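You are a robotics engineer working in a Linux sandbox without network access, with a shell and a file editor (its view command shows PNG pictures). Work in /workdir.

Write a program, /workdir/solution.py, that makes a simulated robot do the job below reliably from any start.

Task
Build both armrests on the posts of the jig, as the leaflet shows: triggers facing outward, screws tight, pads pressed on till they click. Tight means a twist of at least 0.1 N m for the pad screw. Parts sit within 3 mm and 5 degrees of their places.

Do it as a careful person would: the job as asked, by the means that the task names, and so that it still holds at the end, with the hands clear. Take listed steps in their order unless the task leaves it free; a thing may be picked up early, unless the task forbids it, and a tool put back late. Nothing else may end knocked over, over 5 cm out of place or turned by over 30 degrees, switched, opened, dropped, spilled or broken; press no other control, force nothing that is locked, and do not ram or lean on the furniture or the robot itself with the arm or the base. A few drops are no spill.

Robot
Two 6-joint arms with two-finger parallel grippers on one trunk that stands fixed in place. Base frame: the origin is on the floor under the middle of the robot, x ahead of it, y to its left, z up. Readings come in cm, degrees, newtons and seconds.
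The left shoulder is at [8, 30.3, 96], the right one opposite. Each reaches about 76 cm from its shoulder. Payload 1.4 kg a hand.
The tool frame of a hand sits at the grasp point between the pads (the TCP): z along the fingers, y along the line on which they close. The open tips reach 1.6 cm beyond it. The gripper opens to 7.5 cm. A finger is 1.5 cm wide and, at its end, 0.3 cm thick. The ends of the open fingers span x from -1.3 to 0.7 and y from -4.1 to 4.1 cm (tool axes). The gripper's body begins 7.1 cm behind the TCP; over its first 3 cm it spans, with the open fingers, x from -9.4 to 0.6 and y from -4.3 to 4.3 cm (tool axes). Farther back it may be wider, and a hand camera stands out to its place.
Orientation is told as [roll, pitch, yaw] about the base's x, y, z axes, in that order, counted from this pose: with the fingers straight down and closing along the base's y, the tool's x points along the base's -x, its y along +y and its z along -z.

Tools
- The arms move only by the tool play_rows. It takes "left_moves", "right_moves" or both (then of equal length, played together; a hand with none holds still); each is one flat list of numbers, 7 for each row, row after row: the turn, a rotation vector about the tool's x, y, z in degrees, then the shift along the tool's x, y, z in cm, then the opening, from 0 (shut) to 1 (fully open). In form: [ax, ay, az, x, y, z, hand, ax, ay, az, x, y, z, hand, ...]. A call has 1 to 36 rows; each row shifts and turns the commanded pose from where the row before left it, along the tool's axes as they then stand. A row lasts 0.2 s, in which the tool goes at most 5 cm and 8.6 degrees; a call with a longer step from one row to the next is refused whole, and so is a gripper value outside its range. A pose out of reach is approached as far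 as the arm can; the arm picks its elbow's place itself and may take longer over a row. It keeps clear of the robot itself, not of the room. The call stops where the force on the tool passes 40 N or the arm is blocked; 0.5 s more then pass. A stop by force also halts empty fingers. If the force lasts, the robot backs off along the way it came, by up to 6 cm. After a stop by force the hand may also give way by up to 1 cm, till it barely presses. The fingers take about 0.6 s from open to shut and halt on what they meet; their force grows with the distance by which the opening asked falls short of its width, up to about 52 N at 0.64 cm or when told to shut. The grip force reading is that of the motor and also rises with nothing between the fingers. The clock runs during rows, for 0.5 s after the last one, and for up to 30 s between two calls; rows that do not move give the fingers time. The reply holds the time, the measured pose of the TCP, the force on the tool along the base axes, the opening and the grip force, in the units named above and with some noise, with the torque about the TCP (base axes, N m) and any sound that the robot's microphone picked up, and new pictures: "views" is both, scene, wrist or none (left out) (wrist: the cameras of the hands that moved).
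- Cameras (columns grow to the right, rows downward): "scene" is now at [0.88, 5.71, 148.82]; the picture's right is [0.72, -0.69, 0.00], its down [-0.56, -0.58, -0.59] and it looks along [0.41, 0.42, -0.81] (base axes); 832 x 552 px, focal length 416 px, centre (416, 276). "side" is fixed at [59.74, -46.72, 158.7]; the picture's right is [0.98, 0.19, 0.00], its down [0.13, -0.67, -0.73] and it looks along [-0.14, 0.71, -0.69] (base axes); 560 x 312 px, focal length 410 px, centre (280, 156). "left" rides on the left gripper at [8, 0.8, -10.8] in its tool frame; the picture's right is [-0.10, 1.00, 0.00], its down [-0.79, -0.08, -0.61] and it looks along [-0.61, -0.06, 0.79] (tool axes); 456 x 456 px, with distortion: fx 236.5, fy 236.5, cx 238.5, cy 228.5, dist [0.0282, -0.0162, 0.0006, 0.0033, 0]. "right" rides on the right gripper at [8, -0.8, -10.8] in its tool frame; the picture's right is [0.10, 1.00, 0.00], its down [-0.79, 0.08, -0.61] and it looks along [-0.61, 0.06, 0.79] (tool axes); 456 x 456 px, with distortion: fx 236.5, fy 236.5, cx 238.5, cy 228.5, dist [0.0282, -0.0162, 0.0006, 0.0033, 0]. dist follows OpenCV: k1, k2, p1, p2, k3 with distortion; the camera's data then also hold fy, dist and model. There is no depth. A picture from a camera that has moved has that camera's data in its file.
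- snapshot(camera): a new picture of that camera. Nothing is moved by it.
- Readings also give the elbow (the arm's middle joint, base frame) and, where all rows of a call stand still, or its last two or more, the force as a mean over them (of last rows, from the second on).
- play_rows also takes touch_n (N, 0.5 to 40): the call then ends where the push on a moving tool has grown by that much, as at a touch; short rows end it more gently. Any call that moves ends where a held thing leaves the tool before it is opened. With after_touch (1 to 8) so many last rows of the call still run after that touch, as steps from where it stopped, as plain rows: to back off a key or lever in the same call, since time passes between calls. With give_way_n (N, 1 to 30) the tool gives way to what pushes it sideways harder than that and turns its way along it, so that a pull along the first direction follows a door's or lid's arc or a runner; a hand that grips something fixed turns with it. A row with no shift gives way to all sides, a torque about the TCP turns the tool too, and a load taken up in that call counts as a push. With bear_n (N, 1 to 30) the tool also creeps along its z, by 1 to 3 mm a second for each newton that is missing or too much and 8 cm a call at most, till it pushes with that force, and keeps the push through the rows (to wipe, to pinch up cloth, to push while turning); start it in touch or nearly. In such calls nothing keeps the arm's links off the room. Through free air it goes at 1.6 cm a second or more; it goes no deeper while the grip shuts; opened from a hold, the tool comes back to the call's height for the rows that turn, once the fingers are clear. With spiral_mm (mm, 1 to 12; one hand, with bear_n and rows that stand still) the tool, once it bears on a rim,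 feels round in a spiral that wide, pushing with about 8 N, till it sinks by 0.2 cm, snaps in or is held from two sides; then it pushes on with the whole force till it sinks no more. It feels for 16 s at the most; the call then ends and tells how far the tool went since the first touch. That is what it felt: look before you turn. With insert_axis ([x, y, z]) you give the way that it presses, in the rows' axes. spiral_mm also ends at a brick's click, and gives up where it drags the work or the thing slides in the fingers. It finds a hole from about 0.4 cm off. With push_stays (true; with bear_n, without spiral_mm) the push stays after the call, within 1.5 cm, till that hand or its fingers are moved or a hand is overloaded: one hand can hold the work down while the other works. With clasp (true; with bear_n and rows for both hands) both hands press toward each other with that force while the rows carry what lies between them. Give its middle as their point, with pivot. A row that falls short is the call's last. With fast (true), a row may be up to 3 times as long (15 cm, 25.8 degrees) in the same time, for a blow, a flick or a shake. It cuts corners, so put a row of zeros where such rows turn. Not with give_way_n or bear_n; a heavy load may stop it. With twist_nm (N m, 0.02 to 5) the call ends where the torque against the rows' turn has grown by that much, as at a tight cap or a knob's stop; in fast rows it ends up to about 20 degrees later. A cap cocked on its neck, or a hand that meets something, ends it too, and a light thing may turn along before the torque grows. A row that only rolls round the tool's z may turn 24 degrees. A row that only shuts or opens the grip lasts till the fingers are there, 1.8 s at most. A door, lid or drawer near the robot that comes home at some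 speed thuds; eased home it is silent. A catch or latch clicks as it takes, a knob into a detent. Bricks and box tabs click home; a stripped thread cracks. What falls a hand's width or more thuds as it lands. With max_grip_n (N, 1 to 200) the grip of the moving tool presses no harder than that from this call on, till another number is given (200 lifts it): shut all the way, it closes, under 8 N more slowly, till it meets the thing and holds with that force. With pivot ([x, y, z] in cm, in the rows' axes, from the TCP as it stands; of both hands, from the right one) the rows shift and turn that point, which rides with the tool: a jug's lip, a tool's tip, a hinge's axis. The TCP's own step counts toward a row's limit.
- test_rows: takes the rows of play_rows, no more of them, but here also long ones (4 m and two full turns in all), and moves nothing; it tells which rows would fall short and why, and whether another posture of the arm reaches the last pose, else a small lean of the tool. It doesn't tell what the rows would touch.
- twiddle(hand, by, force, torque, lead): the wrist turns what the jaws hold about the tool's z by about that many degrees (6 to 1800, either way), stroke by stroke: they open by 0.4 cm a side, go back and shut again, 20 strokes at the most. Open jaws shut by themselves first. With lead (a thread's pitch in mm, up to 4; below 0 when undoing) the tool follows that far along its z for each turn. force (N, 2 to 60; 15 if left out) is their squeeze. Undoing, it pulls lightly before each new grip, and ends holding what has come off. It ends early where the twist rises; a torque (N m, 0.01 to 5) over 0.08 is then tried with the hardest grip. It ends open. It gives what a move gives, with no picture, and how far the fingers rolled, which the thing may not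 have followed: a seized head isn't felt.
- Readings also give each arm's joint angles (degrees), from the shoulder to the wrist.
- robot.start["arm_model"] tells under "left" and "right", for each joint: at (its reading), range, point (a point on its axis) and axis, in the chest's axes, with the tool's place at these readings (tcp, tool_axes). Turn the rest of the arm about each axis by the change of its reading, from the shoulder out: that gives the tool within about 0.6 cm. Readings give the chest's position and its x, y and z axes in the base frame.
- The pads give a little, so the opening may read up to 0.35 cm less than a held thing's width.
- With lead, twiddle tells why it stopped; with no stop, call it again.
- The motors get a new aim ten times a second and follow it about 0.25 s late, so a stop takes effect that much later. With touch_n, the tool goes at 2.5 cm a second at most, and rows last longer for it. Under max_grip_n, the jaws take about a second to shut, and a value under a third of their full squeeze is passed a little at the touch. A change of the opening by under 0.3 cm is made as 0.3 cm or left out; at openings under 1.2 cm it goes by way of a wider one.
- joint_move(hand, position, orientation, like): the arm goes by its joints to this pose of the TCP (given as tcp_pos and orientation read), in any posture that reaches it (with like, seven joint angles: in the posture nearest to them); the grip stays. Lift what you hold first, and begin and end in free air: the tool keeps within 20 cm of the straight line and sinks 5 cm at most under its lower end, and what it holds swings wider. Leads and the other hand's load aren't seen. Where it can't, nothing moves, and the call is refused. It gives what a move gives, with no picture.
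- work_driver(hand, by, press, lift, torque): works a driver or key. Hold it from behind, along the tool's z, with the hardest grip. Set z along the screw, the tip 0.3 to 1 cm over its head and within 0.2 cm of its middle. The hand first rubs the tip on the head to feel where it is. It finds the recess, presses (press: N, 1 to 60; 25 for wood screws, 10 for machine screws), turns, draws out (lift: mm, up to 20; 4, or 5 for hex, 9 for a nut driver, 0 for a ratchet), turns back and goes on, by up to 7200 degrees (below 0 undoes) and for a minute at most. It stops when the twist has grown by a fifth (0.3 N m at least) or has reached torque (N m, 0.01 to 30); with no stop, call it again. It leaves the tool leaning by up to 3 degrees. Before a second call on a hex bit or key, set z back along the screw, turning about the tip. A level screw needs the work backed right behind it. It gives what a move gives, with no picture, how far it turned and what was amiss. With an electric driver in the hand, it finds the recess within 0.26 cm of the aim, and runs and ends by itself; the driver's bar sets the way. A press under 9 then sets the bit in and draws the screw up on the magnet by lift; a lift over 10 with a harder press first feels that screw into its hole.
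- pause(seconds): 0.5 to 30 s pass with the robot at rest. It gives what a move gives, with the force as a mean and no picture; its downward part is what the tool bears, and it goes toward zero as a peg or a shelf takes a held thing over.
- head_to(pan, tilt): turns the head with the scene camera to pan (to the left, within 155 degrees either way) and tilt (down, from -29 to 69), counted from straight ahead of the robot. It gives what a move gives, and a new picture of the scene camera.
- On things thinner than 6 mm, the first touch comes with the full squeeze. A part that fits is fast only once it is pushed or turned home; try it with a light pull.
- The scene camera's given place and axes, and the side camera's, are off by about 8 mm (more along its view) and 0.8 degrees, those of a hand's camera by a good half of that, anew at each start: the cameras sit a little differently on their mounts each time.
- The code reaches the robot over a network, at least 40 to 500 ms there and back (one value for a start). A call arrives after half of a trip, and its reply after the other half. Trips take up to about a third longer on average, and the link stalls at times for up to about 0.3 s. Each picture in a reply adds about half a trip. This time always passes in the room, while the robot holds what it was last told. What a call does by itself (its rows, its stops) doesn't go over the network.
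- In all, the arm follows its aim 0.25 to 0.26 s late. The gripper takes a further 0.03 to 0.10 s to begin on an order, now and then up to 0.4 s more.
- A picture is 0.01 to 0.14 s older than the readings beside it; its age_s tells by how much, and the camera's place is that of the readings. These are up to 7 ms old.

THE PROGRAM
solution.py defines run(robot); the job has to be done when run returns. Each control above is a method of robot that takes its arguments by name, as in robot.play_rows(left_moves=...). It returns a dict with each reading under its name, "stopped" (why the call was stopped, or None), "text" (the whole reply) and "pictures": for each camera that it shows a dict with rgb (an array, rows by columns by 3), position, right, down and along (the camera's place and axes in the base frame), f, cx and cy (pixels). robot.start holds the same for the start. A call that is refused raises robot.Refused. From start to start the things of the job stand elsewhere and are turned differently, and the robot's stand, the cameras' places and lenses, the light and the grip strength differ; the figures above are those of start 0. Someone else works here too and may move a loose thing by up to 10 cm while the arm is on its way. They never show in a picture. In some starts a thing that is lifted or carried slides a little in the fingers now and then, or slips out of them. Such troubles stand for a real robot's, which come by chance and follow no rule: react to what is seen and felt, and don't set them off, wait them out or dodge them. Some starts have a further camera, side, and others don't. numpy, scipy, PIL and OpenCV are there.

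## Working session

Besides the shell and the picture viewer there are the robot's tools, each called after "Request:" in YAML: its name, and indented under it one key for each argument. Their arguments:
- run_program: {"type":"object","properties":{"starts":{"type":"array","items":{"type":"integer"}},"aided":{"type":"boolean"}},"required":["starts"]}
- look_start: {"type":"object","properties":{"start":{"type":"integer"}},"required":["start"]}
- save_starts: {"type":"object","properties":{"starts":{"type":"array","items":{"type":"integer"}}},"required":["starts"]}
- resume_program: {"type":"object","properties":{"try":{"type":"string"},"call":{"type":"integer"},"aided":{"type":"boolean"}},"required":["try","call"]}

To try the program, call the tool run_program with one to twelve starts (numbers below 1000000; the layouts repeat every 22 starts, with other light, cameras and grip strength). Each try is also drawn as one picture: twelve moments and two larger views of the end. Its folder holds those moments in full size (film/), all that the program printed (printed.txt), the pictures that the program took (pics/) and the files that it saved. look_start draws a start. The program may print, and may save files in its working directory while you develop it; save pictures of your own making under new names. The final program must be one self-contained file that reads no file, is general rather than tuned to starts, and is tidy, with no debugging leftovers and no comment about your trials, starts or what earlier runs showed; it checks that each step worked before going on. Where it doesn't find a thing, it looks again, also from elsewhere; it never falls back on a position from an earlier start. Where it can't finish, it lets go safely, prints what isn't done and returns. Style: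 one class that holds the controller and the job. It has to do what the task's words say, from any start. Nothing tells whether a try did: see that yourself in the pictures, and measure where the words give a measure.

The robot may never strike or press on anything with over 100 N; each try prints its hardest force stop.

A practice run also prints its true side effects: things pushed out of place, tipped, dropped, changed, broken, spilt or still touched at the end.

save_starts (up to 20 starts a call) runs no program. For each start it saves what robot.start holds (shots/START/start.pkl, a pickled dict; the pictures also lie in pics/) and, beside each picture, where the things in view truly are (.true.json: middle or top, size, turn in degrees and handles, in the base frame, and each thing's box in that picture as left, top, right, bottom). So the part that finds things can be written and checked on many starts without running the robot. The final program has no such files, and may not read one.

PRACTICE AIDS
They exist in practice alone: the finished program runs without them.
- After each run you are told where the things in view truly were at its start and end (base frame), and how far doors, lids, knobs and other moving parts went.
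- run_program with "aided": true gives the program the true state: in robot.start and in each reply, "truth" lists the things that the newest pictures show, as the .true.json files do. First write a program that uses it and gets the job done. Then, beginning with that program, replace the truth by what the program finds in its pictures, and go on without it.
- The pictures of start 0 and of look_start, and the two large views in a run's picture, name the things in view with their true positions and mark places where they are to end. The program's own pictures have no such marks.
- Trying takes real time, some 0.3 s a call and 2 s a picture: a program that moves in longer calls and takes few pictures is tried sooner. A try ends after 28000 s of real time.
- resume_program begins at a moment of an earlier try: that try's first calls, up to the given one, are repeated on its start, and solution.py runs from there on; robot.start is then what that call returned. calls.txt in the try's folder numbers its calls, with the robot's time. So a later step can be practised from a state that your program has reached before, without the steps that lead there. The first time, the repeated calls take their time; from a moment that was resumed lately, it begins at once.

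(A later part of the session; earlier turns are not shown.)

```bash
cd /workdir && cat src/d_look.py | grep -v "self.note"
```

```text
    # ------------------------------------------------------------ looking

    def robot_bodies(self):
        """Both arms as they stand now; returns the hands by name, and all parts that can hide something."""
        hands, parts = {}, []
        for arm in self.arms.values():
            poses = link_poses(arm, self.joints(arm))
            hand = hands[arm.name] = body('palm', poses[3], sigma=HAND_DOUBT)
            parts += [hand, body('camera', np.eye(4), hand)] + finger_bodies(hand, arm.width)
            parts += [body(kind, pose) for kind, pose in zip(('upper arm', 'forearm', 'wrist'), poses)]
        return hands, parts

    def views(self, *arms):
        """What the cameras of these hands see now."""
        hands, parts = self.robot_bodies()
        found = []
        for arm in arms:
            picture = self.reply.get('pictures', {}).get(arm.name) or self.call('snapshot', camera=arm.name)['pictures'][arm.name]
            hand = hands[arm.name]
            view = make_view(picture, body('block', arm.mount, hand), [p for p in parts if p.kind != 'camera' or p.parent is not hand])
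            view.hand, view.arm = hand, arm
            found.append(view)
        return found

    def head_view(self, pan, tilt):
        picture = self.call('head_to', pan=float(pan), tilt=float(tilt))['pictures']['scene']
        return make_view(picture, body('block', picture_pose(picture)), self.robot_bodies()[1])

    def viewpoints(self, arm, target, near, far, gap=2.0, clear=True, count=3000):
        """Joint angles from which the hand's camera looks at a point, and the ways from the point to the camera."""
        random = self.random.uniform
        outward = np.degrees(np.arctan2(target[1] - 30 * arm.side, target[0] - 6))
        tools = (rot(Z, outward + random(-50, 50, count)) @ rot(Y, random(-85, 30, count)) @ rot(X, random(-45, 45, count))
                 @ FINGERS_DOWN @ rot(Z, random(-110, 110, count)))
        rays = unit(np.c_[random(-0.25, 0.25, count), random(-0.5, -0.3, count), np.ones(count)]) * random(near, far, (count, 1))
        cameras = tools @ arm.mount
        tools[:, :3, 3] = target - cameras[:, :3, 3] - (cameras[:, :3, :3] @ rays[..., None])[..., 0]
        q = inverse(arm, tools)
        q = q[(joint_room(q) > 2) & (q[:, 2] > 34) & (altitude(tools) > self.headroom())]
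        eyes = (forward(arm, q) @ arm.mount)[:, :3, 3]
        if clear:
            hands, parts = self.robot_bodies()
            partner = [(part, 0.2) for part in parts if hands[self.other(arm).name] in lineage(part)]
            free = ~hidden(eyes, target, partner + [(thing, -0.05) for thing in self.things if thing.kind not in SHINY])
            q, eyes = q[free], eyes[free]
        q, eyes = q[:450], eyes[:450]
        gaps = [self.clearance(arm, q[k:k + 150], max(arm.width, arm.opening)) for k in range(0, len(q), 150)]
        free = np.concatenate(gaps + [[]]) > gap
        return q[free], eyes[free] - target

    def go_and_look(self, arm, goal):
        self.travel(arm, goal, hold=3, views='wrist')
        if abs(arm.last_move.goal - self.joints(arm))[:3].max() > 1.2:
            # A late arm may still have been on its way when the picture was taken.
            self.call('pause', seconds=1)
        return self.views(arm)[0]

    def trust(self, arm, hand):
        """Till its next long move, reckon the arm's pose from where a fit has found its hand."""
        arm.base = world(hand) @ inv(hand.pose) @ arm.base

    def astir(self, arm):
        return abs(self.joints(arm) - PARKED).max() > 8

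    def park(self, *arms):
        """Swing arms out of the way; where one hems the other in, that one goes first."""
        arms = list(filter(self.astir, arms))
        if arms and self.apart(arms[0], self.joints(arms[0]), self.joints(self.other(arms[0]))) < 8 and not self.route(arms[0], PARKED, 20):
            arms = [self.other(arms[0]), arms[0]]
        for arm in arms:
            self.travel(arm, PARKED)

    # ------------------------------------------------------------ the bench

    def find_jig(self, view):
        """The jig in a picture, starting from its red clamp; None if it isn't there."""
        best, least = None, 0.6
        for spots in patches(view, (view.colour[..., 0] > 0.7) & (view.colour[..., 1] > -0.2), 40, TABLE + 2.5):
            centre = spots.mean(0)
            _, spread, axes = np.linalg.svd(spots - centre, full_matrices=False)
            length, width = spread[:2] * np.sqrt(12 / len(spots))
            if 5 < length < 12 and 1.5 < width < 4.5 and norm(centre[:2]) < 95:
                ahead = axes[0] * np.sign(axes[0] @ centre)
                jig = body('jig', flat(*centre[:2], np.degrees(np.arctan2(ahead[1], ahead[0]))), sigma=[2, 2, 2, 3, 3, 6])
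                seen, share = fit([(view, jig)], [jig], (10, 8, 6, 4, 3, 2, 2), 6)[0]
                if seen > 150 and share > least:
                    best, least = jig, share
        return best

    def set_up(self):
        """Find the jig and the driver, and note what stands round the working area."""
        self.things = [zone(np.eye(4), (10, 100, -100, 100, 0, TABLE + 10))]
        self.park(*self.arms.values())
        pan, tilt = self.robot.start['head pan, tilt']
        for turn in (0, 25, -25, 50, -50):
            view = self.head_view(pan + turn, tilt)
            jig = self.find_jig(view)
            if jig:
                break
        else:
            raise Trouble('the jig was not found')
        eye, seen = world(view.camera)[:3, 3], world(jig)
        centre = eye + (seen[:3, 3] - eye) * (TABLE - eye[2]) / (seen[2, 3] - eye[2])
        self.jig = body('jig', flat(*centre[:2], yaw_of(seen)))
        self.things += [self.jig, zone(self.jig.pose, *SURROUNDINGS)]
        self.find_leaflet(self.find_driver())
        self.calibrate()
        del self.things[0]
        grid = np.array(list(itertools.product(*(np.arange(*span, 2.0) for span in WORKING_AREA.T), [0.4])))
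        cells = apply(self.jig.pose, grid)
        self.cells = cells[(from_shoulder(cells) < 76) & (cells[:, 0] > 17)]
        self.posts = [Record(side=side, parts={}, plan={}, driven={}, tight=set()) for side in (1, -1)]
        for post, kind in itertools.product(self.posts, ('column', 'plate')):
            seat = self.seats(kind, post)[0]
            post.plan[kind] = body(kind, seat.host.pose @ seat.offset)

    def overview(self):
        """The head camera's view of the working area, set true by the jig."""
        self.park(*self.arms.values())
        x, y = self.jig.pose[:2, 3]
        view = self.head_view(np.degrees(np.arctan2(y, x)) + self.random.uniform(-6, 6), 55)
        view.camera.sigma = 0.8
        fit([(view, self.jig)], self.things, (8, 6, 4, 3, 2, 2), 8)
        accept(view.camera)
        view.camera.sigma = None
        return view

    def find_leaflet(self, view):
        """Keep the arms off the leaflet, which leans back from the line where its white meets the mat."""
        white = (abs(view.colour - [0.17, 0.14, 0.45]) < [0.08, 0.09, 0.4]).all(-1)
        spots = apply(inv(self.jig.pose), np.vstack(patches(view, white, 600, TABLE) + [np.zeros((0, 3))]))
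        spots, lines = spots[(abs(spots[:, :2] - [25, 18]) < [19, 30]).all(1)], [(50, 0, 13, 16, 16)]
        for yaw in range(-18, 19) if len(spots) else ():
            ahead, along, _ = (spots @ rot(Z, yaw)[:3, :3]).T
            foot = np.percentile(ahead, 0.5)
            lines.append(((ahead < foot + 1).sum(), yaw, foot, *np.percentile(along[ahead < foot + 2], [1, 99])))
        _, yaw, foot, right, left = max(lines)
        ends = min(right, left - LEAFLET_WIDTH) - 1.5, max(left, right + LEAFLET_WIDTH) + 1.5
        self.things.append(zone(self.jig.pose @ rot(Z, yaw) @ shift(foot - 0.7) @ rot(Y, 18), (0, 20, *ends, -5, 30)))

    def find_driver(self):
        """Find the driver in its holder; returns the view that showed it."""
        for _ in range(3):
            view = self.overview()
            for spots in patches(view, (view.colour[..., 1] > 0.55) & (view.colour[..., 0] < 0), 150, TABLE + 17.5):
                if norm(spots.mean(0) - self.jig.pose[:3, 3]) < 45:
                    foot = body('block', flat(*spots.mean(0)[:2], yaw_of(self.jig.pose)), sigma=[2, 2, 0.05, 0.1, 0.1, 2])
                    pair = [body('driver', DRIVER_STOWED, foot), body('holder', np.eye(4), foot)]
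                    if fit([(view, item) for item in pair], pair, (8, 6, 4, 3, 2, 2), 5)[:, 1].min() > 0.6:
                        self.driver, self.holder = (body(item.kind, world(item)) for item in pair)
                        self.things += [self.driver, self.holder]
                        return view
        raise Trouble('the electric driver was not found')

    # ------------------------------------------------------------ calibration

    def calibrate(self):
        """Learn where the arms and their cameras truly are, from pictures of the jig and of the fingers."""
        records, guess = [], np.zeros(len(CALIBRATION_DOUBT))
        for arm in self.arms.values():
            self.park(self.other(arm))
            options, rays = self.viewpoints(arm, apply(self.jig.pose, [-3, 0, 3]), 22, 40, 3)
            rays, novelty, taken, fingers = unit(rays), 0, 0, []
            for opening in (7.5, 6, 4.5, 3.2) * 4:
                k = np.argmax((novelty if taken else rays[:, 2]) - 0.0015 * norm(options - self.joints(arm)))
                change = np.minimum(norm(rays - rays[k]), 0.6) + 0.003 * np.minimum(norm(options - options[k]), 100)
                novelty = np.minimum(novelty, change) if taken else change
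                arm.opening = opening
                view = self.go_and_look(arm, inverse(arm, forward(Record(side=arm.side, base=arm.base), options[k])))
                if len(fingers) < 4:
                    fingers.append((view, arm.width))
                    self.place_camera(arm, fingers)
                jig = self.sight_jig(view)
                if jig:
                    records.append(Record(arm=arm, read=arm.read, slack=arm.slack / arm.backlash.clip(1e-6), seen=inv(world(view.camera)) @ world(jig),
                                          weight=np.linalg.cholesky(np.linalg.inv(jig.covariance + np.diag(VIEW_NOISE) ** 2)).T))
                    guess = self.solve_calibration(records, guess)
                    taken += 1
                else:
                    rays[k, 2] = -9
                if taken == 10:
                    break
            if taken < 5:
                raise Trouble('the %s camera could not be calibrated' % arm.name)

    def place_camera(self, arm, pictures):
        """Find where a hand's camera sits from pictures of its fingers, given as (view, opening)."""
        results = []
        for x, y in sorted(itertools.product((0, -0.6, 0.6), repeat=2), key=norm):
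            camera = body('block', arm.given_mount @ shift(x, y), sigma=[0.4, 0.4, 0.7, 0.3, 0.3, 0.3])
            views = [Record(**{**vars(view), 'camera': camera, 'robot_parts': finger_bodies(None, width)}) for view, width in pictures]
            share = fit([(view, finger) for view in views for finger in view.robot_parts[:2]], [], (6, 4, 3, 2, 2), 6)[:, 1].mean()
            results.append((share, world(camera)))
            if share > 0.9:
                break
        arm.given_mount = max(results, key=first)[1]

    def sight_jig(self, view):
        """The jig as a hand's camera sees it, though the camera's pose be some degrees off; None if it can't be made out."""
        clamp, nudge = apply(self.jig.pose, [0, 0, 2.3]), np.zeros(3)
        red = patches(view, (view.colour[..., 0] > 0.7) & (view.colour[..., 1] > -0.2), 150, clamp[2])
        red = [spots for spots in red if norm(spots.mean(0) - clamp) < 7]
        if red:
            nudge = np.vstack(red).mean(0) - clamp
        for offset, turn, slide in ((0, 0, 8), (1, 0, 10), (1, 4, 10), (1, -4, 10), (1, 0, 20), (1, 8, 14), (1, -8, 14)):
            jig = body('jig', shift(*offset * nudge) @ self.jig.pose @ rot(Z, turn), sigma=[2, 2, 2, 4, 4, 4])
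            seen, share = fit([(view, jig)], [jig], (10, 8, 6, 4, 3, 2, 2), slide)[0]
            if seen > 150 and share > 0.72:
                return jig
        return None

    def solve_calibration(self, records, guess):
        """Fit joint offsets, shoulders and camera mounts so that all sightings put the jig in one place."""
        def models(x):
            away = self.jig.pose @ inv(self.jig.pose @ flat(*x[:3], 0))
            for arm, p in zip(self.arms.values(), x[3:].reshape(2, -1)):
                yield arm, Record(side=arm.side, offset=p[:6], base=away @ arm.nominal.base @ from_step(SHOULDER_SAG + p[6:12]),
                                  mount=arm.given_mount @ from_step(p[12:18]), backlash=BACKLASH + [p[18], 0, 0, 0, 0, 0])

        def misses(x):
            found = [x / CALIBRATION_DOUBT]
            for arm, model in models(x):
                own = [(r.read + model.offset + r.slack * model.backlash, r.seen, r.weight) for r in records if r.arm is arm]
                if own:
                    q, seen, weights = map(np.array, zip(*own))
                    found.append((weights @ to_step(inv(self.jig.pose) @ forward(model, q) @ model.mount @ seen)[..., None]).ravel())
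            return np.concatenate(found)

        best = least_squares(misses, guess, loss='soft_l1', f_scale=2, x_scale=CALIBRATION_DOUBT, max_nfev=15).x
        for arm, model in models(best):
            vars(arm).update(vars(model), usual_base=model.base, backlash=abs(model.backlash))
        return best

    # ------------------------------------------------------------ loose parts

    def loose(self, kind):
        return [thing for thing in self.things if thing.kind == kind and thing.loose]

    def forget(self, thing):
        self.things = [other for other in self.things if other is not thing]
        if thing.sure:
            self.last_seen, self.counted = thing.pose[:3, 3], False
            self.mislaid.add(thing.kind)

    def candidates(self, view, kind, known, centre, reach):
        """The parts of a kind that a view shows round a place: for each its score, its pose and whether it is beyond doubt."""
        eye, found = world(view.camera)[:3, 3], []
        fixtures = self.obstacles([thing for thing in self.things if thing.kind != 'block'])
        for rests in [RESTS[kind]] + [[rest] for rest in FALLEN.get(kind, []) if kind in self.mislaid]:
            fallen = rests is not RESTS[kind]
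            for score, pose in detect(view, kind, known, centre, reach, 4 + 4 * (kind in SHINY), rests):
                place = apply(inv(self.jig.pose), pose[:3, 3])[:2]
                barred = pose[0, 3] < 17.5 and abs(pose[1, 3]) < 45 or box_gap(np.r_[pose[:2, 3], TABLE + 0.2, 0][None], *fixtures) < -0.5
                plain, share = bool(kind not in SHINY or norm(pose[:3, 3] - eye) < 32), 0
                good = score > (0.25 if plain or kind == 'spring' else 0.15) and not barred and (place == place.clip(*WORKING_AREA)).all()
                if good and plain:
                    pose, share = recognise(view, kind, pose, known)
                    least = (0.45, 1.03) if fallen and kind in SHINY else (0.68, 1.12) if fallen else (0.55, 1.12)
                    good = share > least[0] and score + share > least[1]
                if good:
                    sure = plain and score > 0.5 * (kind in ('plate', 'pad', 'trigger'))
                    found.append(Record(merit=score + share - 0.05 * fallen, score=score, kind=kind, pose=pose, sure=sure))
        found.sort(key=lambda part: -part.merit)
        return [part for k, part in enumerate(found) if not any(same_place(part, better) for better in found[:k])]

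    def take_stock(self, view, centre, reach):
        """Bring the list of loose parts up to date with what a view shows round a place; notes which of them it shows for sure."""
        view.hand.sigma, view.shown = None, []
        eye = world(view.camera)[:3, 3]
        earlier = [thing for thing in self.things if thing.loose and norm(thing.pose[:2, 3] - centre[:2]) < reach]
        known = [thing for thing in self.things if thing not in earlier]
        for kind in LOOKS:
            for part in self.candidates(view, kind, known, centre, reach):
                distance = norm(top_of(part) - eye)
                twin = min((t for t in earlier if t.kind == kind), key=lambda t: norm(top_of(t) - top_of(part)), default=None)
                if twin is None or not same_place(twin, part, 1.8):
                    twin = body(kind, part.pose)
                    twin.loose, twin.distance = True, np.inf
                    self.things.append(twin)
                else:
                    earlier.remove(twin)
                if distance < max(twin.distance, PARTS[kind].distance + 6):
                    orient(view, twin, part.pose, known)
                    twin.distance, twin.score = distance, part.score
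                twin.sure |= part.sure
                known.append(twin)
                view.shown += [twin] * part.sure
        for thing in earlier:
            middle = apply(thing.pose, [PARTS[thing.kind].middle])
            if in_view(view, middle, known)[0] and norm(middle[0] - eye) < (max(thing.distance + 10, 32) if thing.kind in SHINY else 150):
                if not thing.sure or likeness(view.colour[silhouettes(view, [thing], 0) > 0], thing.kind).mean() < 0.2:
                    self.forget(thing)
        for plate, small in itertools.product(self.loose('plate'), self.loose('screw') + self.loose('spring')):
            if plate.sure and (abs(apply(inv(plate.pose), top_of(small))[:2]) < FOOTPRINTS['plate'][:2]).all():
                self.forget(small)
        view.shown, view.hand.sigma = [thing for thing in view.shown if thing in self.things], HAND_DOUBT

    def survey(self):
        """Take stock of the whole working area with the head camera."""
        view = self.overview()
        view.hand = Record()
        self.take_stock(view, apply(self.jig.pose, [-5, 0, 0]), 60)
        self.unseen = np.where(in_view(view, self.cells, self.things), 0.1, 1.0) + (norm((self.cells - self.last_seen)[:, :2]) < 13)

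    def look_down(self, place, distance, steep=0.93):
        """A hand's view of a place from about a distance above; None if there is no way to one."""
        distance = max(distance, self.headroom() + 14)
        for extra in (0, 7, 15):
            options = []
            for arm in self.arms.values():
                if not arm.held:
                    q, rays = self.viewpoints(arm, place, distance - 3 + extra, distance + 3 + extra)
                    merits = np.minimum(unit(rays)[:, 2], steep) + 0.1 * np.sign(place[1]) * arm.side - 0.0007 * norm(q - self.joints(arm))
                    for spot in disc(*place, 1.2)[::4]:
                        covered = hidden(place + rays, spot, [(thing, 0) for thing in self.things if not thing.loose])
                        merits -= 0.12 * covered * (not covered.all())
                    for spot, ray in self.vain_looks:
                        merits -= 0.3 * (norm(spot - place) < 4) * np.maximum(1 - 2 * norm(unit(rays) - ray), 0)
                    options += [(merit + self.random.uniform(0, 0.05), arm, goal) for merit, goal in zip(merits, q)]
            if options and (max(options, key=first)[0] > 0.5 or extra == 15):
                _, arm, goal = max(options, key=first)
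                self.park(self.other(arm))
                arm.opening = FULL_OPENING
                return self.go_and_look(arm, goal)
        return None

    def look_elsewhere(self, view, place):
        """Let later looks at a place come from other sides than this view."""
        self.vain_looks.append((place, unit(world(view.camera)[:3, 3] - place)))

    def align(self, view):
        """Set a hand's view true by the jig and what is mounted on it."""
        fixed = [(view, thing) for thing in self.things if not thing.loose and thing.kind in ('jig', 'column', 'trigger', 'plate')]
        search(fixed, self.things, [view.hand], 3, 24)
        fit(fixed, self.things, (4, 3, 2, 2))

    def examine(self, place, distance):
        """Look down on a place from close by, and take stock there; returns the view, if there is a way to one."""
        self.unseen[norm(self.cells - place) < 10] *= 0.5
        view = self.look_down(place, distance)
        if view:
            self.take_stock(view, place, 13)
            near = (norm(self.cells - place) < 12) & (norm(self.cells - world(view.camera)[:3, 3]) < 31)
            self.unseen[near & in_view(view, self.cells, self.things)] *= 0.05
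        return view

    def look_at(self, thing):
        """See a loose thing anew from close by; returns the view and the thing, which is None if it is not there."""
        place = top_of(thing)
        for _ in range(1 + (thing.sure or thing.score > 0.4)):
            view = self.examine(place, PARTS[thing.kind].distance)
            seen = [other for other in view.shown if other.kind == thing.kind] if view else []
            if seen or not view:
                break
            self.look_elsewhere(view, place)
        if thing not in seen:
            self.forget(thing)
        return view, min(seen, key=lambda other: norm(other.pose[:3, 3] - place), default=None)

    def locate(self, kind, count, sweep=True):
        """Look about till so many loose parts of a kind are known for sure; returns whether they are."""
        while sum(thing.sure for thing in self.loose(kind)) < count:
            guesses = [thing for thing in self.loose(kind) if not thing.sure]
            free = box_gap(np.c_[self.cells, np.zeros(len(self.cells))][:, None], *self.obstacles()) > 0.2
            hopes = (norm(self.cells[:, None] - self.cells) < 9) @ (self.unseen * free)
            if guesses:
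                self.look_at(max(guesses, key=lambda thing: thing.score))
            elif sweep and hopes.max() > 1.2:
                self.examine(self.cells[(hopes * free).argmax()], 20)
            else:
                return False
        return True
```

```bash
cd /workdir && python3 mk.py && python3 lint.py && cp solution.py stub_dev.py && cp final.py solution.py && cp final.py final_v16.py && python3 -c "import ast;ast.parse(open('solution.py').read());print('ok')" && md5sum solution.py
```

```text
2772 lines
attrs never read ['boxes']
longest 151
ok
f6dd852f1832246dc8a7ea3236967913  solution.py
```

Request:
run_program:
  starts: [200,201,202,203,204,205,206,207,208,209,210,211]
  aided: false

```text
start 200: the program ran to its end; ended at 2424 s after 883 calls; force stops 0; side effects: none; picture: runs/096_start200/film.png
truly, at the start (base frame, cm): arm column middle [44.4, 17.4, 78.2], turned 140.0 degrees; height trigger middle [37.6, -0.9, 74.8], turned -13.0 degrees; pad plate middle [58.0, 16.3, 74.5], turned -92.0 degrees; arm column middle [57.2, -18.1, 78.2], turned -64.0 degrees; height trigger middle [45.3, -21.4, 74.8], turned -50.0 degrees; trigger spring middle [31.7, -7.5, 74.9], turned -93.0 degrees; pad plate middle [38.2, -22.4, 74.5], turned 1.0 degrees; pad screw middle [47.4, -2.3, 74.4], turned 169.0 degrees; pad screw middle [40.1, 7.8, 74.4], turned 124.0 degrees; arm pad middle [49.1, 39.5, 75.4], turned -34.0 degrees; pad screw middle [36.7, -12.5, 74.4], turned 52.0 degrees; arm pad middle [49.4, -39.5, 75.4], turned -98.0 degrees; short gas lift middle [36.6, 71.5, 84.1], turned -90.0 degrees; electric cross screwdriver middle [70.0, -18.8, 89.9], turned -90.0 degrees; cross screwdriver middle [55.5,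 70.2, 84.1], turned -90.0 degrees; way bar (green end pushed in: it drives in; red: o middle [69.5, -18.8, 84.8], slid to 0.5 (shut -0.5, open 0.5)
truly, at the end (base frame, cm): arm column middle [55.6, 3.9, 81.7], turned 90.0 degrees; height trigger middle [55.6, -11.4, 85.1], turned -90.0 degrees; pad plate middle [55.7, 4.0, 86.4], turned -90.0 degrees; arm column middle [55.6, -10.0, 81.7], turned -90.0 degrees; height trigger middle [55.6, 5.3, 85.1], turned 90.0 degrees; pad plate middle [55.5, -10.0, 86.4], turned -91.0 degrees; arm pad middle [55.7, 4.0, 87.3], turned -90.0 degrees; arm pad middle [55.5, -10.0, 87.3], turned -90.0 degrees
truly, parts that move: way bar (green end pushed in: it drives in; red: o slides from -5 (shut) to 5 (open) mm: 5 at the start, 5 to 5 on the way, 5 at the end; electric cross screwdriver shaft turns from 0 (shut) to 360 (open) degrees: 0 at the start, -9543.4 to 0.5 on the way, -9543.1 at the end
Both armrests are built.

start 201: the program ran to its end; ended at 2001 s after 802 calls; force stops 0; side effects: none; picture: runs/096_start201/film.png
truly, at the start (base frame, cm): arm column middle [31.4, 30.0, 78.2], turned 99.0 degrees; height trigger middle [39.4, 49.8, 74.8], turned -102.0 degrees; trigger spring middle [41.3, 59.1, 74.9], turned 144.0 degrees; pad plate middle [60.1, 50.8, 74.5], turned -80.0 degrees; arm column middle [33.5, 17.2, 78.2], turned 141.0 degrees; height trigger middle [65.3, 23.6, 74.8], turned 51.0 degrees; trigger spring middle [29.6, 9.9, 74.9], turned -179.0 degrees; pad plate middle [43.0, 0.1, 74.5], turned -105.0 degrees; pad screw middle [34.9, 37.9, 74.4], turned -18.0 degrees; pad screw middle [45.7, 17.0, 74.4], turned 114.0 degrees; arm pad middle [55.6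, 61.6, 75.4], turned -110.0 degrees; pad screw middle [37.9, 44.1, 74.4], turned 150.0 degrees; pad screw middle [58.6, 10.6, 74.4], turned 130.0 degrees; arm pad middle [43.6, -9.9, 75.4], turned -101.0 degrees; edge strip middle [54.1, -19.0, 74.4], turned -90.0 degrees; back slat middle [55.6, -24.0, 75.4], turned 0.0 degrees
truly, at the end (base frame, cm): arm column middle [55.6, 20.0, 81.7], turned -90.0 degrees; height trigger middle [55.6, 18.7, 85.1], turned -90.0 degrees; trigger spring middle [55.6, 20.1, 85.8], turned 93.0 degrees; pad plate middle [55.6, 20.1, 86.4], turned -90.0 degrees; arm column middle [55.6, 34.0, 81.7], turned 90.0 degrees; height trigger middle [55.7, 35.3, 85.1], turned 90.0 degrees; pad plate middle [55.5, 34.0, 86.4], turned -90.0 degrees; arm pad middle [55.6, 20.1, 87.3], turned -90.0 degrees; arm pad middle [55.5, 34.0, 87.3], turned -90.0 degrees
truly, parts that move: way bar (green end pushed in: it drives in; red: o slides from -5 (shut) to 5 (open) mm: 5 at the start, 5 to 5 on the way, 5 at the end; electric cross screwdriver shaft turns from 0 (shut) to 360 (open) degrees: 0 at the start, -9653 to 0 on the way, -9653 at the end
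Setback while trying to mount a plate: the plate is not in the fingers
Both armrests are built.

start 202: the program ran to its end; ended at 4441 s after 1479 calls; force stops 1, the hardest at 40 N; side effects: none; picture: runs/096_start202/film.png
truly, at the start (base frame, cm): arm column middle [58.1, 27.5, 78.2], turned 154.0 degrees; height trigger middle [36.6, 5.4, 74.8], turned 42.0 degrees; trigger spring middle [48.6, 27.9, 74.9], turned 7.0 degrees; pad plate middle [35.7, 20.1, 74.5], turned -159.0 degrees; arm column middle [62.6, -35.1, 78.2], turned 179.0 degrees; height trigger middle [46.5, 14.4, 74.8], turned 38.0 degrees; trigger spring middle [37.1, -11.1, 74.9], turned 28.0 degrees; pad plate middle [57.0, -25.0, 74.5], turned -92.0 degrees; pad screw middle [47.9, -20.2, 74.4], turned -49.0 degrees; arm pad middle [42.5, 46.0, 75.4], turned 128.0 degrees; pad screw middle [43.5, 20.3, 74.4], turned 167.0 degrees; pad screw middle [46.7, -9.3, 74.4], turned 114.0 degrees; arm pad middle [47.2, -35.7, 75.4], turned -102.0 degrees; edge strip middle [59.1, -44.0, 74.4], turned -90.0 degrees; back slat middle [60.6, -49.0, 75.4], turned 0.0 degrees; back slat middle [60.6, -54.0, 75.4], turned 0.0 degrees
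truly, at the end (base frame, cm): arm column middle [38.5, 10.7, 76.1], turned 145.0 degrees; height trigger middle [60.6, -6.4, 85.1], turned -91.0 degrees; pad plate middle [41.3, 14.5, 76.0], turned 144.0 degrees; arm column middle [60.6, -5.0, 81.7], turned -90.0 degrees; height trigger middle [40.4, 13.5, 77.4], turned 145.0 degrees; pad plate middle [60.7, -5.1, 86.4], turned -90.0 degrees; pad screw middle [42.0, 25.0, 74.4], turned 41.0 degrees; arm pad middle [42.5, 46.0, 75.4], turned 128.0 degrees; arm pad middle [47.2, -35.7, 75.4], turned -102.0 degrees
truly, parts that move: way bar (green end pushed in: it drives in; red: o slides from -5 (shut) to 5 (open) mm: 5 at the start, 5 to 5 on the way, 5 at the end; electric cross screwdriver shaft turns from 0 (shut) to 360 (open) degrees: 0 at the start, -29588.3 to 0 on the way, -29587.9 at the end
Setback while trying to tighten the screws: a screw does not come tight
Setback while trying to tighten the screws: a screw does not come tight
Setback while trying to tighten the screws: a screw does not come tight
Setback while trying to mount a screw: the left arm was stopped: stopped in row 8 (left hand): the force on the tool passed its limit at 40 N (the readings are from after the stop); the commanded pose is now the measured one
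Setback while trying to mount a screw: the right arm was stopped: stopped in row 9 (right hand): the arm was blocked (hand on something outside); the commanded pose is now the measured one
Not done: mount a screw; tighten the screws; mount a pad.

start 203: the program ran to its end; ended at 1899 s after 721 calls; force stops 0; side effects: none; picture: runs/096_start203/film.png
truly, at the start (base frame, cm): arm column middle [62.7, 13.8, 78.2], turned -138.0 degrees; height trigger middle [36.3, -14.2, 74.8], turned 18.0 degrees; trigger spring middle [51.9, 10.8, 74.9], turned -79.0 degrees; pad plate middle [57.0, 24.2, 74.5], turned -91.0 degrees; arm column middle [65.3, -2.9, 78.2], turned 135.0 degrees; height trigger middle [33.1, 9.4, 74.8], turned 13.0 degrees; trigger spring middle [35.9, -2.9, 74.9], turned 17.0 degrees; pad plate middle [42.1, -26.4, 74.5], turned -65.0 degrees; pad screw middle [44.3, 17.0, 74.4], turned -82.0 degrees; arm pad middle [44.7, 39.8, 75.4], turned -38.0 degrees; pad screw middle [49.8, -18.3, 74.4], turned 1.0 degrees; pad screw middle [46.5, -6.1, 74.4], turned -131.0 degrees; arm pad middle [63.1, -43.1, 75.4], turned -90.0 degrees; short gas lift middle [36.6, 71.5, 84.1], turned -90.0 degrees; edge strip middle [54.1, -49.0, 74.4], turned -90.0 degrees; cross screwdriver middle [55.5, 70.2, 84.1], turned -90.0 degrees
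truly, at the end (base frame, cm): arm column middle [55.6, -10.0, 81.7], turned -90.0 degrees; height trigger middle [55.6, 5.3, 85.1], turned 90.0 degrees; pad plate middle [55.6, 4.0, 86.4], turned -88.0 degrees; arm column middle [55.6, 3.9, 81.7], turned 90.0 degrees; height trigger middle [55.6, -11.3, 85.1], turned -91.0 degrees; pad plate middle [55.8, -10.0, 86.4], turned -89.0 degrees; arm pad middle [55.6, 4.0, 87.3], turned -88.0 degrees; arm pad middle [55.8, -10.0, 87.3], turned -89.0 degrees
truly, parts that move: way bar (green end pushed in: it drives in; red: o slides from -5 (shut) to 5 (open) mm: 5 at the start, 5 to 5 on the way, 5 at the end; electric cross screwdriver shaft turns from 0 (shut) to 360 (open) degrees: 0 at the start, -9707.9 to 0 on the way, -9707.8 at the end
Both armrests are built.

start 204: the program ran to its end; ended at 2995 s after 983 calls; force stops 0; side effects: none; picture: runs/096_start204/film.png
truly, at the start (base frame, cm): arm column middle [35.5, 24.4, 78.2], turned 167.0 degrees; height trigger middle [39.1, 35.4, 74.8], turned 81.0 degrees; trigger spring middle [46.3, 16.9, 74.9], turned -45.0 degrees; pad plate middle [50.2, 33.0, 74.5], turned -87.0 degrees; arm column middle [58.3, -11.7, 78.2], turned 118.0 degrees; height trigger middle [35.2, 2.7, 74.8], turned 127.0 degrees; trigger spring middle [46.6, 12.4, 74.9], turned -155.0 degrees; pad plate middle [57.7, -20.0, 74.5], turned -88.0 degrees; pad screw middle [53.0, 30.0, 74.4], turned -96.0 degrees; pad screw middle [65.2, 6.2, 74.4], turned -87.0 degrees; arm pad middle [55.3, 49.2, 75.4], turned -12.0 degrees; pad screw middle [32.2, -3.9, 74.4], turned 156.0 degrees; pad screw middle [43.3, 23.3, 74.4], turned -52.0 degrees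; arm pad middle [55.6, -32.0, 75.4], turned -93.0 degrees; edge strip middle [54.1, -39.0, 74.4], turned -90.0 degrees; back slat middle [55.6, -44.0, 75.4], turned 0.0 degrees
truly, at the end (base frame, cm): arm column middle [55.6, 13.9, 81.7], turned 90.0 degrees; height trigger middle [55.6, -1.4, 85.1], turned -90.0 degrees; pad plate middle [55.6, 13.9, 86.4], turned -90.0 degrees; arm column middle [55.6, -0.1, 81.7], turned -90.0 degrees; height trigger middle [55.6, 15.3, 85.1], turned 90.0 degrees; pad plate middle [55.5, -0.1, 86.4], turned -89.0 degrees; arm pad middle [55.6, 13.9, 87.3], turned -90.0 degrees; arm pad middle [55.5, -0.1, 87.3], turned -89.0 degrees
truly, parts that move: way bar (green end pushed in: it drives in; red: o slides from -5 (shut) to 5 (open) mm: 5 at the start, 5 to 5 on the way, 5 at the end; electric cross screwdriver shaft turns from 0 (shut) to 360 (open) degrees: 0 at the start, -9704.5 to 0.6 on the way, -9703.7 at the end
Setback while trying to mount a column: the screw is not in the fingers
Setback while trying to mount a column: the screw is not in the fingers
Setback while trying to mount a column: the screw is not in the fingers
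Setback while trying to mount a column: the screw is not in the fingers
Setback while trying to mount a column: the screw is not in the fingers
Both armrests are built.

start 205: the program ran to its end; ended at 2140 s after 806 calls; force stops 0; side effects: none; picture: runs/096_start205/film.png
truly, at the start (base frame, cm): arm column middle [45.8, 10.4, 78.2], turned -106.0 degrees; height trigger middle [33.4, 2.4, 74.8], turned -93.0 degrees; trigger spring middle [55.2, 11.0, 74.9], turned 106.0 degrees; pad plate middle [55.7, 19.2, 74.5], turned -86.0 degrees; arm column middle [48.7, -23.8, 78.2], turned -83.0 degrees; height trigger middle [29.5, -31.8, 74.8], turned -118.0 degrees; trigger spring middle [45.2, 0.8, 74.9], turned -39.0 degrees; pad plate middle [53.6, -32.7, 74.5], turned -88.0 degrees; pad screw middle [32.0, 25.4, 74.4], turned 139.0 degrees; pad screw middle [57.1, 18.0, 75.1], turned 52.0 degrees; arm pad middle [51.8, 36.2, 75.4], turned 32.0 degrees; pad screw middle [28.7, 10.5, 74.4], turned 135.0 degrees; arm pad middle [55.3, -44.9, 75.4], turned 92.0 degrees; edge strip middle [54.1, -54.0, 74.4], turned -90.0 degrees; back slat middle [55.6, -59.0, 75.4], turned 0.0 degrees; back slat middle [55.6, -64.0, 75.4], turned 0.0 degrees
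truly, at the end (base frame, cm): arm column middle [55.6, -15.0, 81.7], turned -90.0 degrees; height trigger middle [55.6, -16.3, 85.1], turned -91.0 degrees; pad plate middle [55.6, -0.8, 86.4], turned 91.0 degrees; arm column middle [55.6, -1.0, 81.7], turned 90.0 degrees; height trigger middle [55.6, 0.4, 85.1], turned 89.0 degrees; pad plate middle [55.5, -15.0, 86.4], turned -90.0 degrees; arm pad middle [55.6, -0.8, 87.3], turned 90.0 degrees; arm pad middle [55.5, -15.0, 87.3], turned 90.0 degrees
truly, parts that move: way bar (green end pushed in: it drives in; red: o slides from -5 (shut) to 5 (open) mm: 5 at the start, 5 to 5 on the way, 5 at the end; electric cross screwdriver shaft turns from 0 (shut) to 360 (open) degrees: 0 at the start, 0 to 0 on the way, 0 at the end
Both armrests are built.

start 206: the program ran to its end; ended at 2406 s after 851 calls; force stops 0; side effects: none; picture: runs/096_start206/film.png
truly, at the start (base frame, cm): arm column middle [61.5, 14.3, 78.2], turned -82.0 degrees; height trigger middle [39.0, 16.9, 74.8], turned -23.0 degrees; trigger spring middle [47.3, -1.1, 74.9], turned 13.0 degrees; pad plate middle [57.9, 21.8, 74.5], turned -87.0 degrees; arm column middle [42.1, -23.2, 78.2], turned -10.0 degrees; height trigger middle [28.2, -13.4, 74.8], turned 84.0 degrees; trigger spring middle [30.5, -20.9, 74.9], turned -39.0 degrees; pad plate middle [55.9, -25.6, 74.5], turned -97.0 degrees; pad screw middle [46.1, 16.1, 74.4], turned 157.0 degrees; arm pad middle [38.0, 29.9, 75.4], turned -58.0 degrees; pad screw middle [35.7, 9.8, 74.4], turned 95.0 degrees; pad screw middle [31.0, -3.3, 74.4], turned 87.0 degrees; arm pad middle [48.5, -41.8, 75.4], turned -92.0 degrees; short gas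 lift middle [36.6, 71.5, 84.1], turned -90.0 degrees; cross screwdriver middle [55.5, 70.2, 84.1], turned -90.0 degrees; plate screw middle [36.9, 81.5, 75.8], turned -90.0 degrees
truly, at the end (base frame, cm): arm column middle [55.6, 3.9, 81.7], turned 90.0 degrees; height trigger middle [55.6, -11.4, 85.1], turned -91.0 degrees; pad plate middle [55.6, 4.0, 86.4], turned -92.0 degrees; arm column middle [55.6, -10.0, 81.7], turned -90.0 degrees; height trigger middle [55.7, 5.3, 85.1], turned 90.0 degrees; pad plate middle [55.8, -10.0, 86.4], turned -90.0 degrees; arm pad middle [55.6, 4.0, 87.3], turned -92.0 degrees; arm pad middle [55.8, -10.0, 87.3], turned -90.0 degrees
truly, parts that move: way bar (green end pushed in: it drives in; red: o slides from -5 (shut) to 5 (open) mm: 5 at the start, 5 to 5 on the way, 5 at the end; electric cross screwdriver shaft turns from 0 (shut) to 360 (open) degrees: 0 at the start, -9657 to 0.1 on the way, -9656.9 at the end
Both armrests are built.

start 207: the program ran to its end; ended at 2361 s after 857 calls; force stops 0; side effects: none; picture: runs/096_start207/film.png
truly, at the start (base frame, cm): arm column middle [70.9, -0.5, 78.2], turned -41.0 degrees; height trigger middle [36.9, 3.6, 74.8], turned 39.0 degrees; trigger spring middle [58.3, 12.1, 74.9], turned -57.0 degrees; pad plate middle [48.7, 19.0, 74.5], turned -79.0 degrees; arm column middle [41.2, -24.3, 78.2], turned -21.0 degrees; height trigger middle [41.5, -6.7, 74.8], turned 42.0 degrees; trigger spring middle [53.8, -26.0, 74.9], turned -51.0 degrees; pad plate middle [56.6, -32.8, 74.5], turned -108.0 degrees; pad screw middle [69.6, 13.4, 74.4], turned -72.0 degrees; pad screw middle [47.1, 5.2, 74.4], turned 96.0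 degrees; arm pad middle [47.8, 36.8, 75.4], turned 132.0 degrees; pad screw middle [56.9, -33.8, 74.5], turned 11.0 degrees; pad screw middle [49.8, 7.3, 74.4], turned 117.0 degrees; arm pad middle [46.7, -42.5, 75.4], turned 91.0 degrees; edge strip middle [59.1, -54.0, 74.4], turned -90.0 degrees; back slat middle [60.6, -59.0, 75.4], turned 0.0 degrees
truly, at the end (base frame, cm): arm column middle [60.6, -1.0, 81.7], turned 90.0 degrees; height trigger middle [60.6, -16.3, 85.1], turned -90.0 degrees; pad plate middle [60.4, -1.0, 86.4], turned -89.0 degrees; arm column middle [60.6, -15.0, 81.7], turned -90.0 degrees; height trigger middle [60.6, 0.4, 85.1], turned 90.0 degrees; pad plate middle [60.7, -14.9, 86.4], turned -91.0 degrees; arm pad middle [60.4, -1.0, 87.3], turned 91.0 degrees; arm pad middle [60.7, -14.9, 87.3], turned 89.0 degrees
truly, parts that move: way bar (green end pushed in: it drives in; red: o slides from -5 (shut) to 5 (open) mm: 5 at the start, 5 to 5 on the way, 5 at the end; electric cross screwdriver shaft turns from 0 (shut) to 360 (open) degrees: 0 at the start, -9648.6 to 0 on the way, -9648.3 at the end
Both armrests are built.

start 208: the program ran to its end; ended at 2502 s after 889 calls; force stops 0; side effects: none; picture: runs/096_start208/film.png
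truly, at the start (base frame, cm): arm column middle [43.3, 15.0, 78.2], turned -94.0 degrees; height trigger middle [24.2, 10.8, 74.8], turned 37.0 degrees; trigger spring middle [35.0, -10.2, 74.9], turned 34.0 degrees; pad plate middle [62.8, 21.9, 74.5], turned 91.0 degrees; arm column middle [66.1, -0.9, 78.2], turned 141.0 degrees; height trigger middle [35.3, -31.5, 74.8], turned -153.0 degrees; trigger spring middle [52.1, -28.6, 74.9], turned -121.0 degrees; pad plate middle [52.8, -19.8, 74.5], turned -96.0 degrees; pad screw middle [68.7, 8.6, 74.4], turned 41.0 degrees; pad screw middle [53.8, 17.3, 74.4], turned 104.0 degrees; arm pad middle [57.2, 38.6, 75.4], turned 39.0 degrees; pad screw middle [44.2, 24.4, 74.4], turned 46.0 degrees; pad screw middle [48.5, -13.7, 74.4], turned -100.0 degrees; arm pad middle [48.2, -39.3, 75.4], turned -83.0 degrees; edge strip middle [54.1, -49.0, 74.4], turned -90.0 degrees; back slat middle [55.6, -54.0, 75.4], turned 0.0 degrees
truly, at the end (base frame, cm): arm column middle [55.6, -10.0, 81.7], turned -90.0 degrees; pad plate middle [55.6, 4.0, 86.4], turned 91.0 degrees; arm column middle [55.6, 4.0, 81.7], turned 90.0 degrees; height trigger middle [55.6, 5.3, 85.1], turned 90.0 degrees; pad plate middle [55.6, -10.0, 86.4], turned -89.0 degrees; arm pad middle [55.6, 4.0, 87.3], turned 91.0 degrees; arm pad middle [55.6, -10.0, 87.3], turned -89.0 degrees
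truly, parts that move: way bar (green end pushed in: it drives in; red: o slides from -5 (shut) to 5 (open) mm: 5 at the start, 5 to 5 on the way, 5 at the end; electric cross screwdriver shaft turns from 0 (shut) to 360 (open) degrees: 0 at the start, -9709.6 to 0.5 on the way, -9709.5 at the end
Setback while trying to mount a trigger: the trigger is no longer where it was
Setback while trying to mount a screw: the screw is not in the fingers
Setback while trying to mount a screw: the screw is not in the fingers
Both armrests are built.

start 209: the program ran to its end; ended at 2242 s after 791 calls; force stops 0; side effects: none; picture: runs/096_start209/film.png
truly, at the start (base frame, cm): arm column middle [30.5, 14.5, 78.2], turned -87.0 degrees; height trigger middle [35.4, -8.6, 74.8], turned 32.0 degrees; trigger spring middle [44.3, 18.2, 74.9], turned -117.0 degrees; pad plate middle [55.4, 16.4, 74.5], turned -62.0 degrees; arm column middle [57.6, -20.6, 78.2], turned 26.0 degrees; height trigger middle [40.6, -22.8, 74.8], turned 124.0 degrees; trigger spring middle [46.1, -10.8, 74.9], turned 54.0 degrees; pad plate middle [49.5, -33.1, 74.5], turned -90.0 degrees; pad screw middle [58.6, 17.6, 74.6], turned 81.0 degrees; pad screw middle [36.6, -4.3, 74.4], turned -126.0 degrees; arm pad middle [47.0, 39.1, 75.4], turned 86.0 degrees; pad screw middle [39.1, 10.0, 74.4], turned 18.0 degrees; pad screw middle [47.4, -0.5, 74.4], turned 137.0 degrees; arm pad middle [46.8, -42.3, 75.4], turned 90.0 degrees; electric cross screwdriver middle [70.0, -18.8, 89.9], turned -90.0 degrees; cross screwdriver middle [70.0, -27.3, 84.1], turned -90.0 degrees
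truly, at the end (base frame, cm): arm column middle [55.6, -10.0, 81.7], turned -90.0 degrees; height trigger middle [55.6, -11.3, 85.1], turned -90.0 degrees; pad plate middle [55.6, 4.0, 86.4], turned -90.0 degrees; arm column middle [55.6, 3.9, 81.7], turned 90.0 degrees; height trigger middle [55.6, 5.3, 85.1], turned 90.0 degrees; pad plate middle [55.5, -9.9, 86.4], turned -89.0 degrees; arm pad middle [55.6, 4.0, 87.3], turned 90.0 degrees; arm pad middle [55.5, -9.9, 87.3], turned 91.0 degrees
truly, parts that move: way bar (green end pushed in: it drives in; red: o slides from -5 (shut) to 5 (open) mm: 5 at the start, 5 to 5 on the way, 5 at the end; electric cross screwdriver shaft turns from 0 (shut) to 360 (open) degrees: 0 at the start, -9737.8 to 0.2 on the way, -9737.7 at the end
Setback while trying to mount a plate: the plate is not in the fingers
Both armrests are built.

start 210: the program ran to its end; ended at 2301 s after 840 calls; force stops 0; side effects: none; picture: runs/096_start210/film.png
truly, at the start (base frame, cm): arm column middle [51.2, 33.4, 78.2], turned 56.0 degrees; height trigger middle [49.2, -26.6, 74.8], turned -43.0 degrees; trigger spring middle [51.1, -18.6, 74.9], turned 17.0 degrees; pad plate middle [59.3, 10.5, 74.5], turned -67.0 degrees; arm column middle [41.5, -28.9, 78.2], turned -162.0 degrees; height trigger middle [30.7, -30.3, 74.8], turned -26.0 degrees; pad plate middle [56.0, -37.4, 74.5], turned 74.0 degrees; pad screw middle [47.4, 11.0, 74.4], turned -39.0 degrees; pad screw middle [57.6, -34.8, 74.9], turned 63.0 degrees; arm pad middle [59.2, 21.4, 75.4], turned -94.0 degrees; pad screw middle [38.9, -8.9, 74.4], turned -150.0 degrees; arm pad middle [50.7, -51.3, 75.4], turned -85.0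 degrees; short gas lift middle [41.6, 61.5, 84.1], turned -90.0 degrees; plate screw middle [38.5, 71.5, 75.8], turned -90.0 degrees; cross screwdriver middle [60.5, 60.2, 84.1], turned -90.0 degrees; plate screw middle [41.9, 71.5, 75.8], turned -90.0 degrees
truly, at the end (base frame, cm): arm column middle [60.6, -6.0, 81.7], turned 90.0 degrees; height trigger middle [60.5, -4.7, 85.1], turned 89.0 degrees; pad plate middle [60.7, -20.0, 86.4], turned -91.0 degrees; arm column middle [60.6, -20.0, 81.7], turned -90.0 degrees; height trigger middle [60.6, -21.4, 85.1], turned -90.0 degrees; pad plate middle [60.4, -6.1, 86.4], turned 89.0 degrees; arm pad middle [60.4, -6.1, 87.3], turned -91.0 degrees; arm pad middle [60.7, -20.0, 87.3], turned -91.0 degrees
truly, parts that move: way bar (green end pushed in: it drives in; red: o slides from -5 (shut) to 5 (open) mm: 5 at the start, 5 to 5 on the way, 5 at the end; electric cross screwdriver shaft turns from 0 (shut) to 360 (open) degrees: 0 at the start, -9665.5 to 0.6 on the way, -9665.5 at the end
Setback while trying to mount a trigger: the trigger is not in the fingers
Setback while trying to mount a pad: the pad is not in the fingers
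Both armrests are built.

start 211: the program ran to its end; ended at 2759 s after 932 calls; force stops 0; side effects: none; picture: runs/096_start211/film.png
truly, at the start (base frame, cm): arm column middle [32.8, 16.0, 78.2], turned -30.0 degrees; height trigger middle [45.2, 38.1, 74.8], turned -15.0 degrees; trigger spring middle [53.3, 23.8, 74.9], turned -158.0 degrees; pad plate middle [42.1, 26.2, 74.5], turned -80.0 degrees; arm column middle [54.3, -9.3, 78.2], turned 112.0 degrees; height trigger middle [40.7, -6.6, 74.8], turned -25.0 degrees; trigger spring middle [45.8, -11.3, 74.9], turned -42.0 degrees; pad plate middle [53.6, -18.7, 74.5], turned -85.0 degrees; pad screw middle [34.0, -5.8, 74.4], turned 55.0 degrees; arm pad middle [54.3, 48.9, 75.4], turned 174.0 degrees; pad screw middle [36.7, 25.9, 74.7], turned -101.0 degrees; pad screw middle [47.4, 6.3, 74.4], turned 83.0 degrees; arm pad middle [48.7, -28.5, 75.4], turned -96.0 degrees; edge strip middle [54.1, -39.0, 74.4], turned -90.0 degrees; back slat middle [55.6, -44.0, 75.4], turned 0.0 degrees; back slat middle [55.6, -49.0, 75.4], turned 0.0 degrees
truly, at the end (base frame, cm): arm column middle [55.6, 13.9, 81.7], turned 90.0 degrees; height trigger middle [55.6, -1.4, 85.1], turned -90.0 degrees; pad plate middle [55.7, 14.0, 86.4], turned -91.0 degrees; arm column middle [55.6, -0.1, 81.7], turned -90.0 degrees; height trigger middle [55.6, 15.3, 85.1], turned 90.0 degrees; pad plate middle [55.6, -0.1, 86.4], turned -88.0 degrees; arm pad middle [55.7, 14.0, 87.3], turned 89.0 degrees; arm pad middle [55.6, -0.1, 87.3], turned -88.0 degrees
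truly, parts that move: way bar (green end pushed in: it drives in; red: o slides from -5 (shut) to 5 (open) mm: 5 at the start, 5 to 5 on the way, 5 at the end; electric cross screwdriver shaft turns from 0 (shut) to 360 (open) degrees: 0 at the start, -9695.2 to 0 on the way, -9695.2 at the end
Both armrests are built.
```

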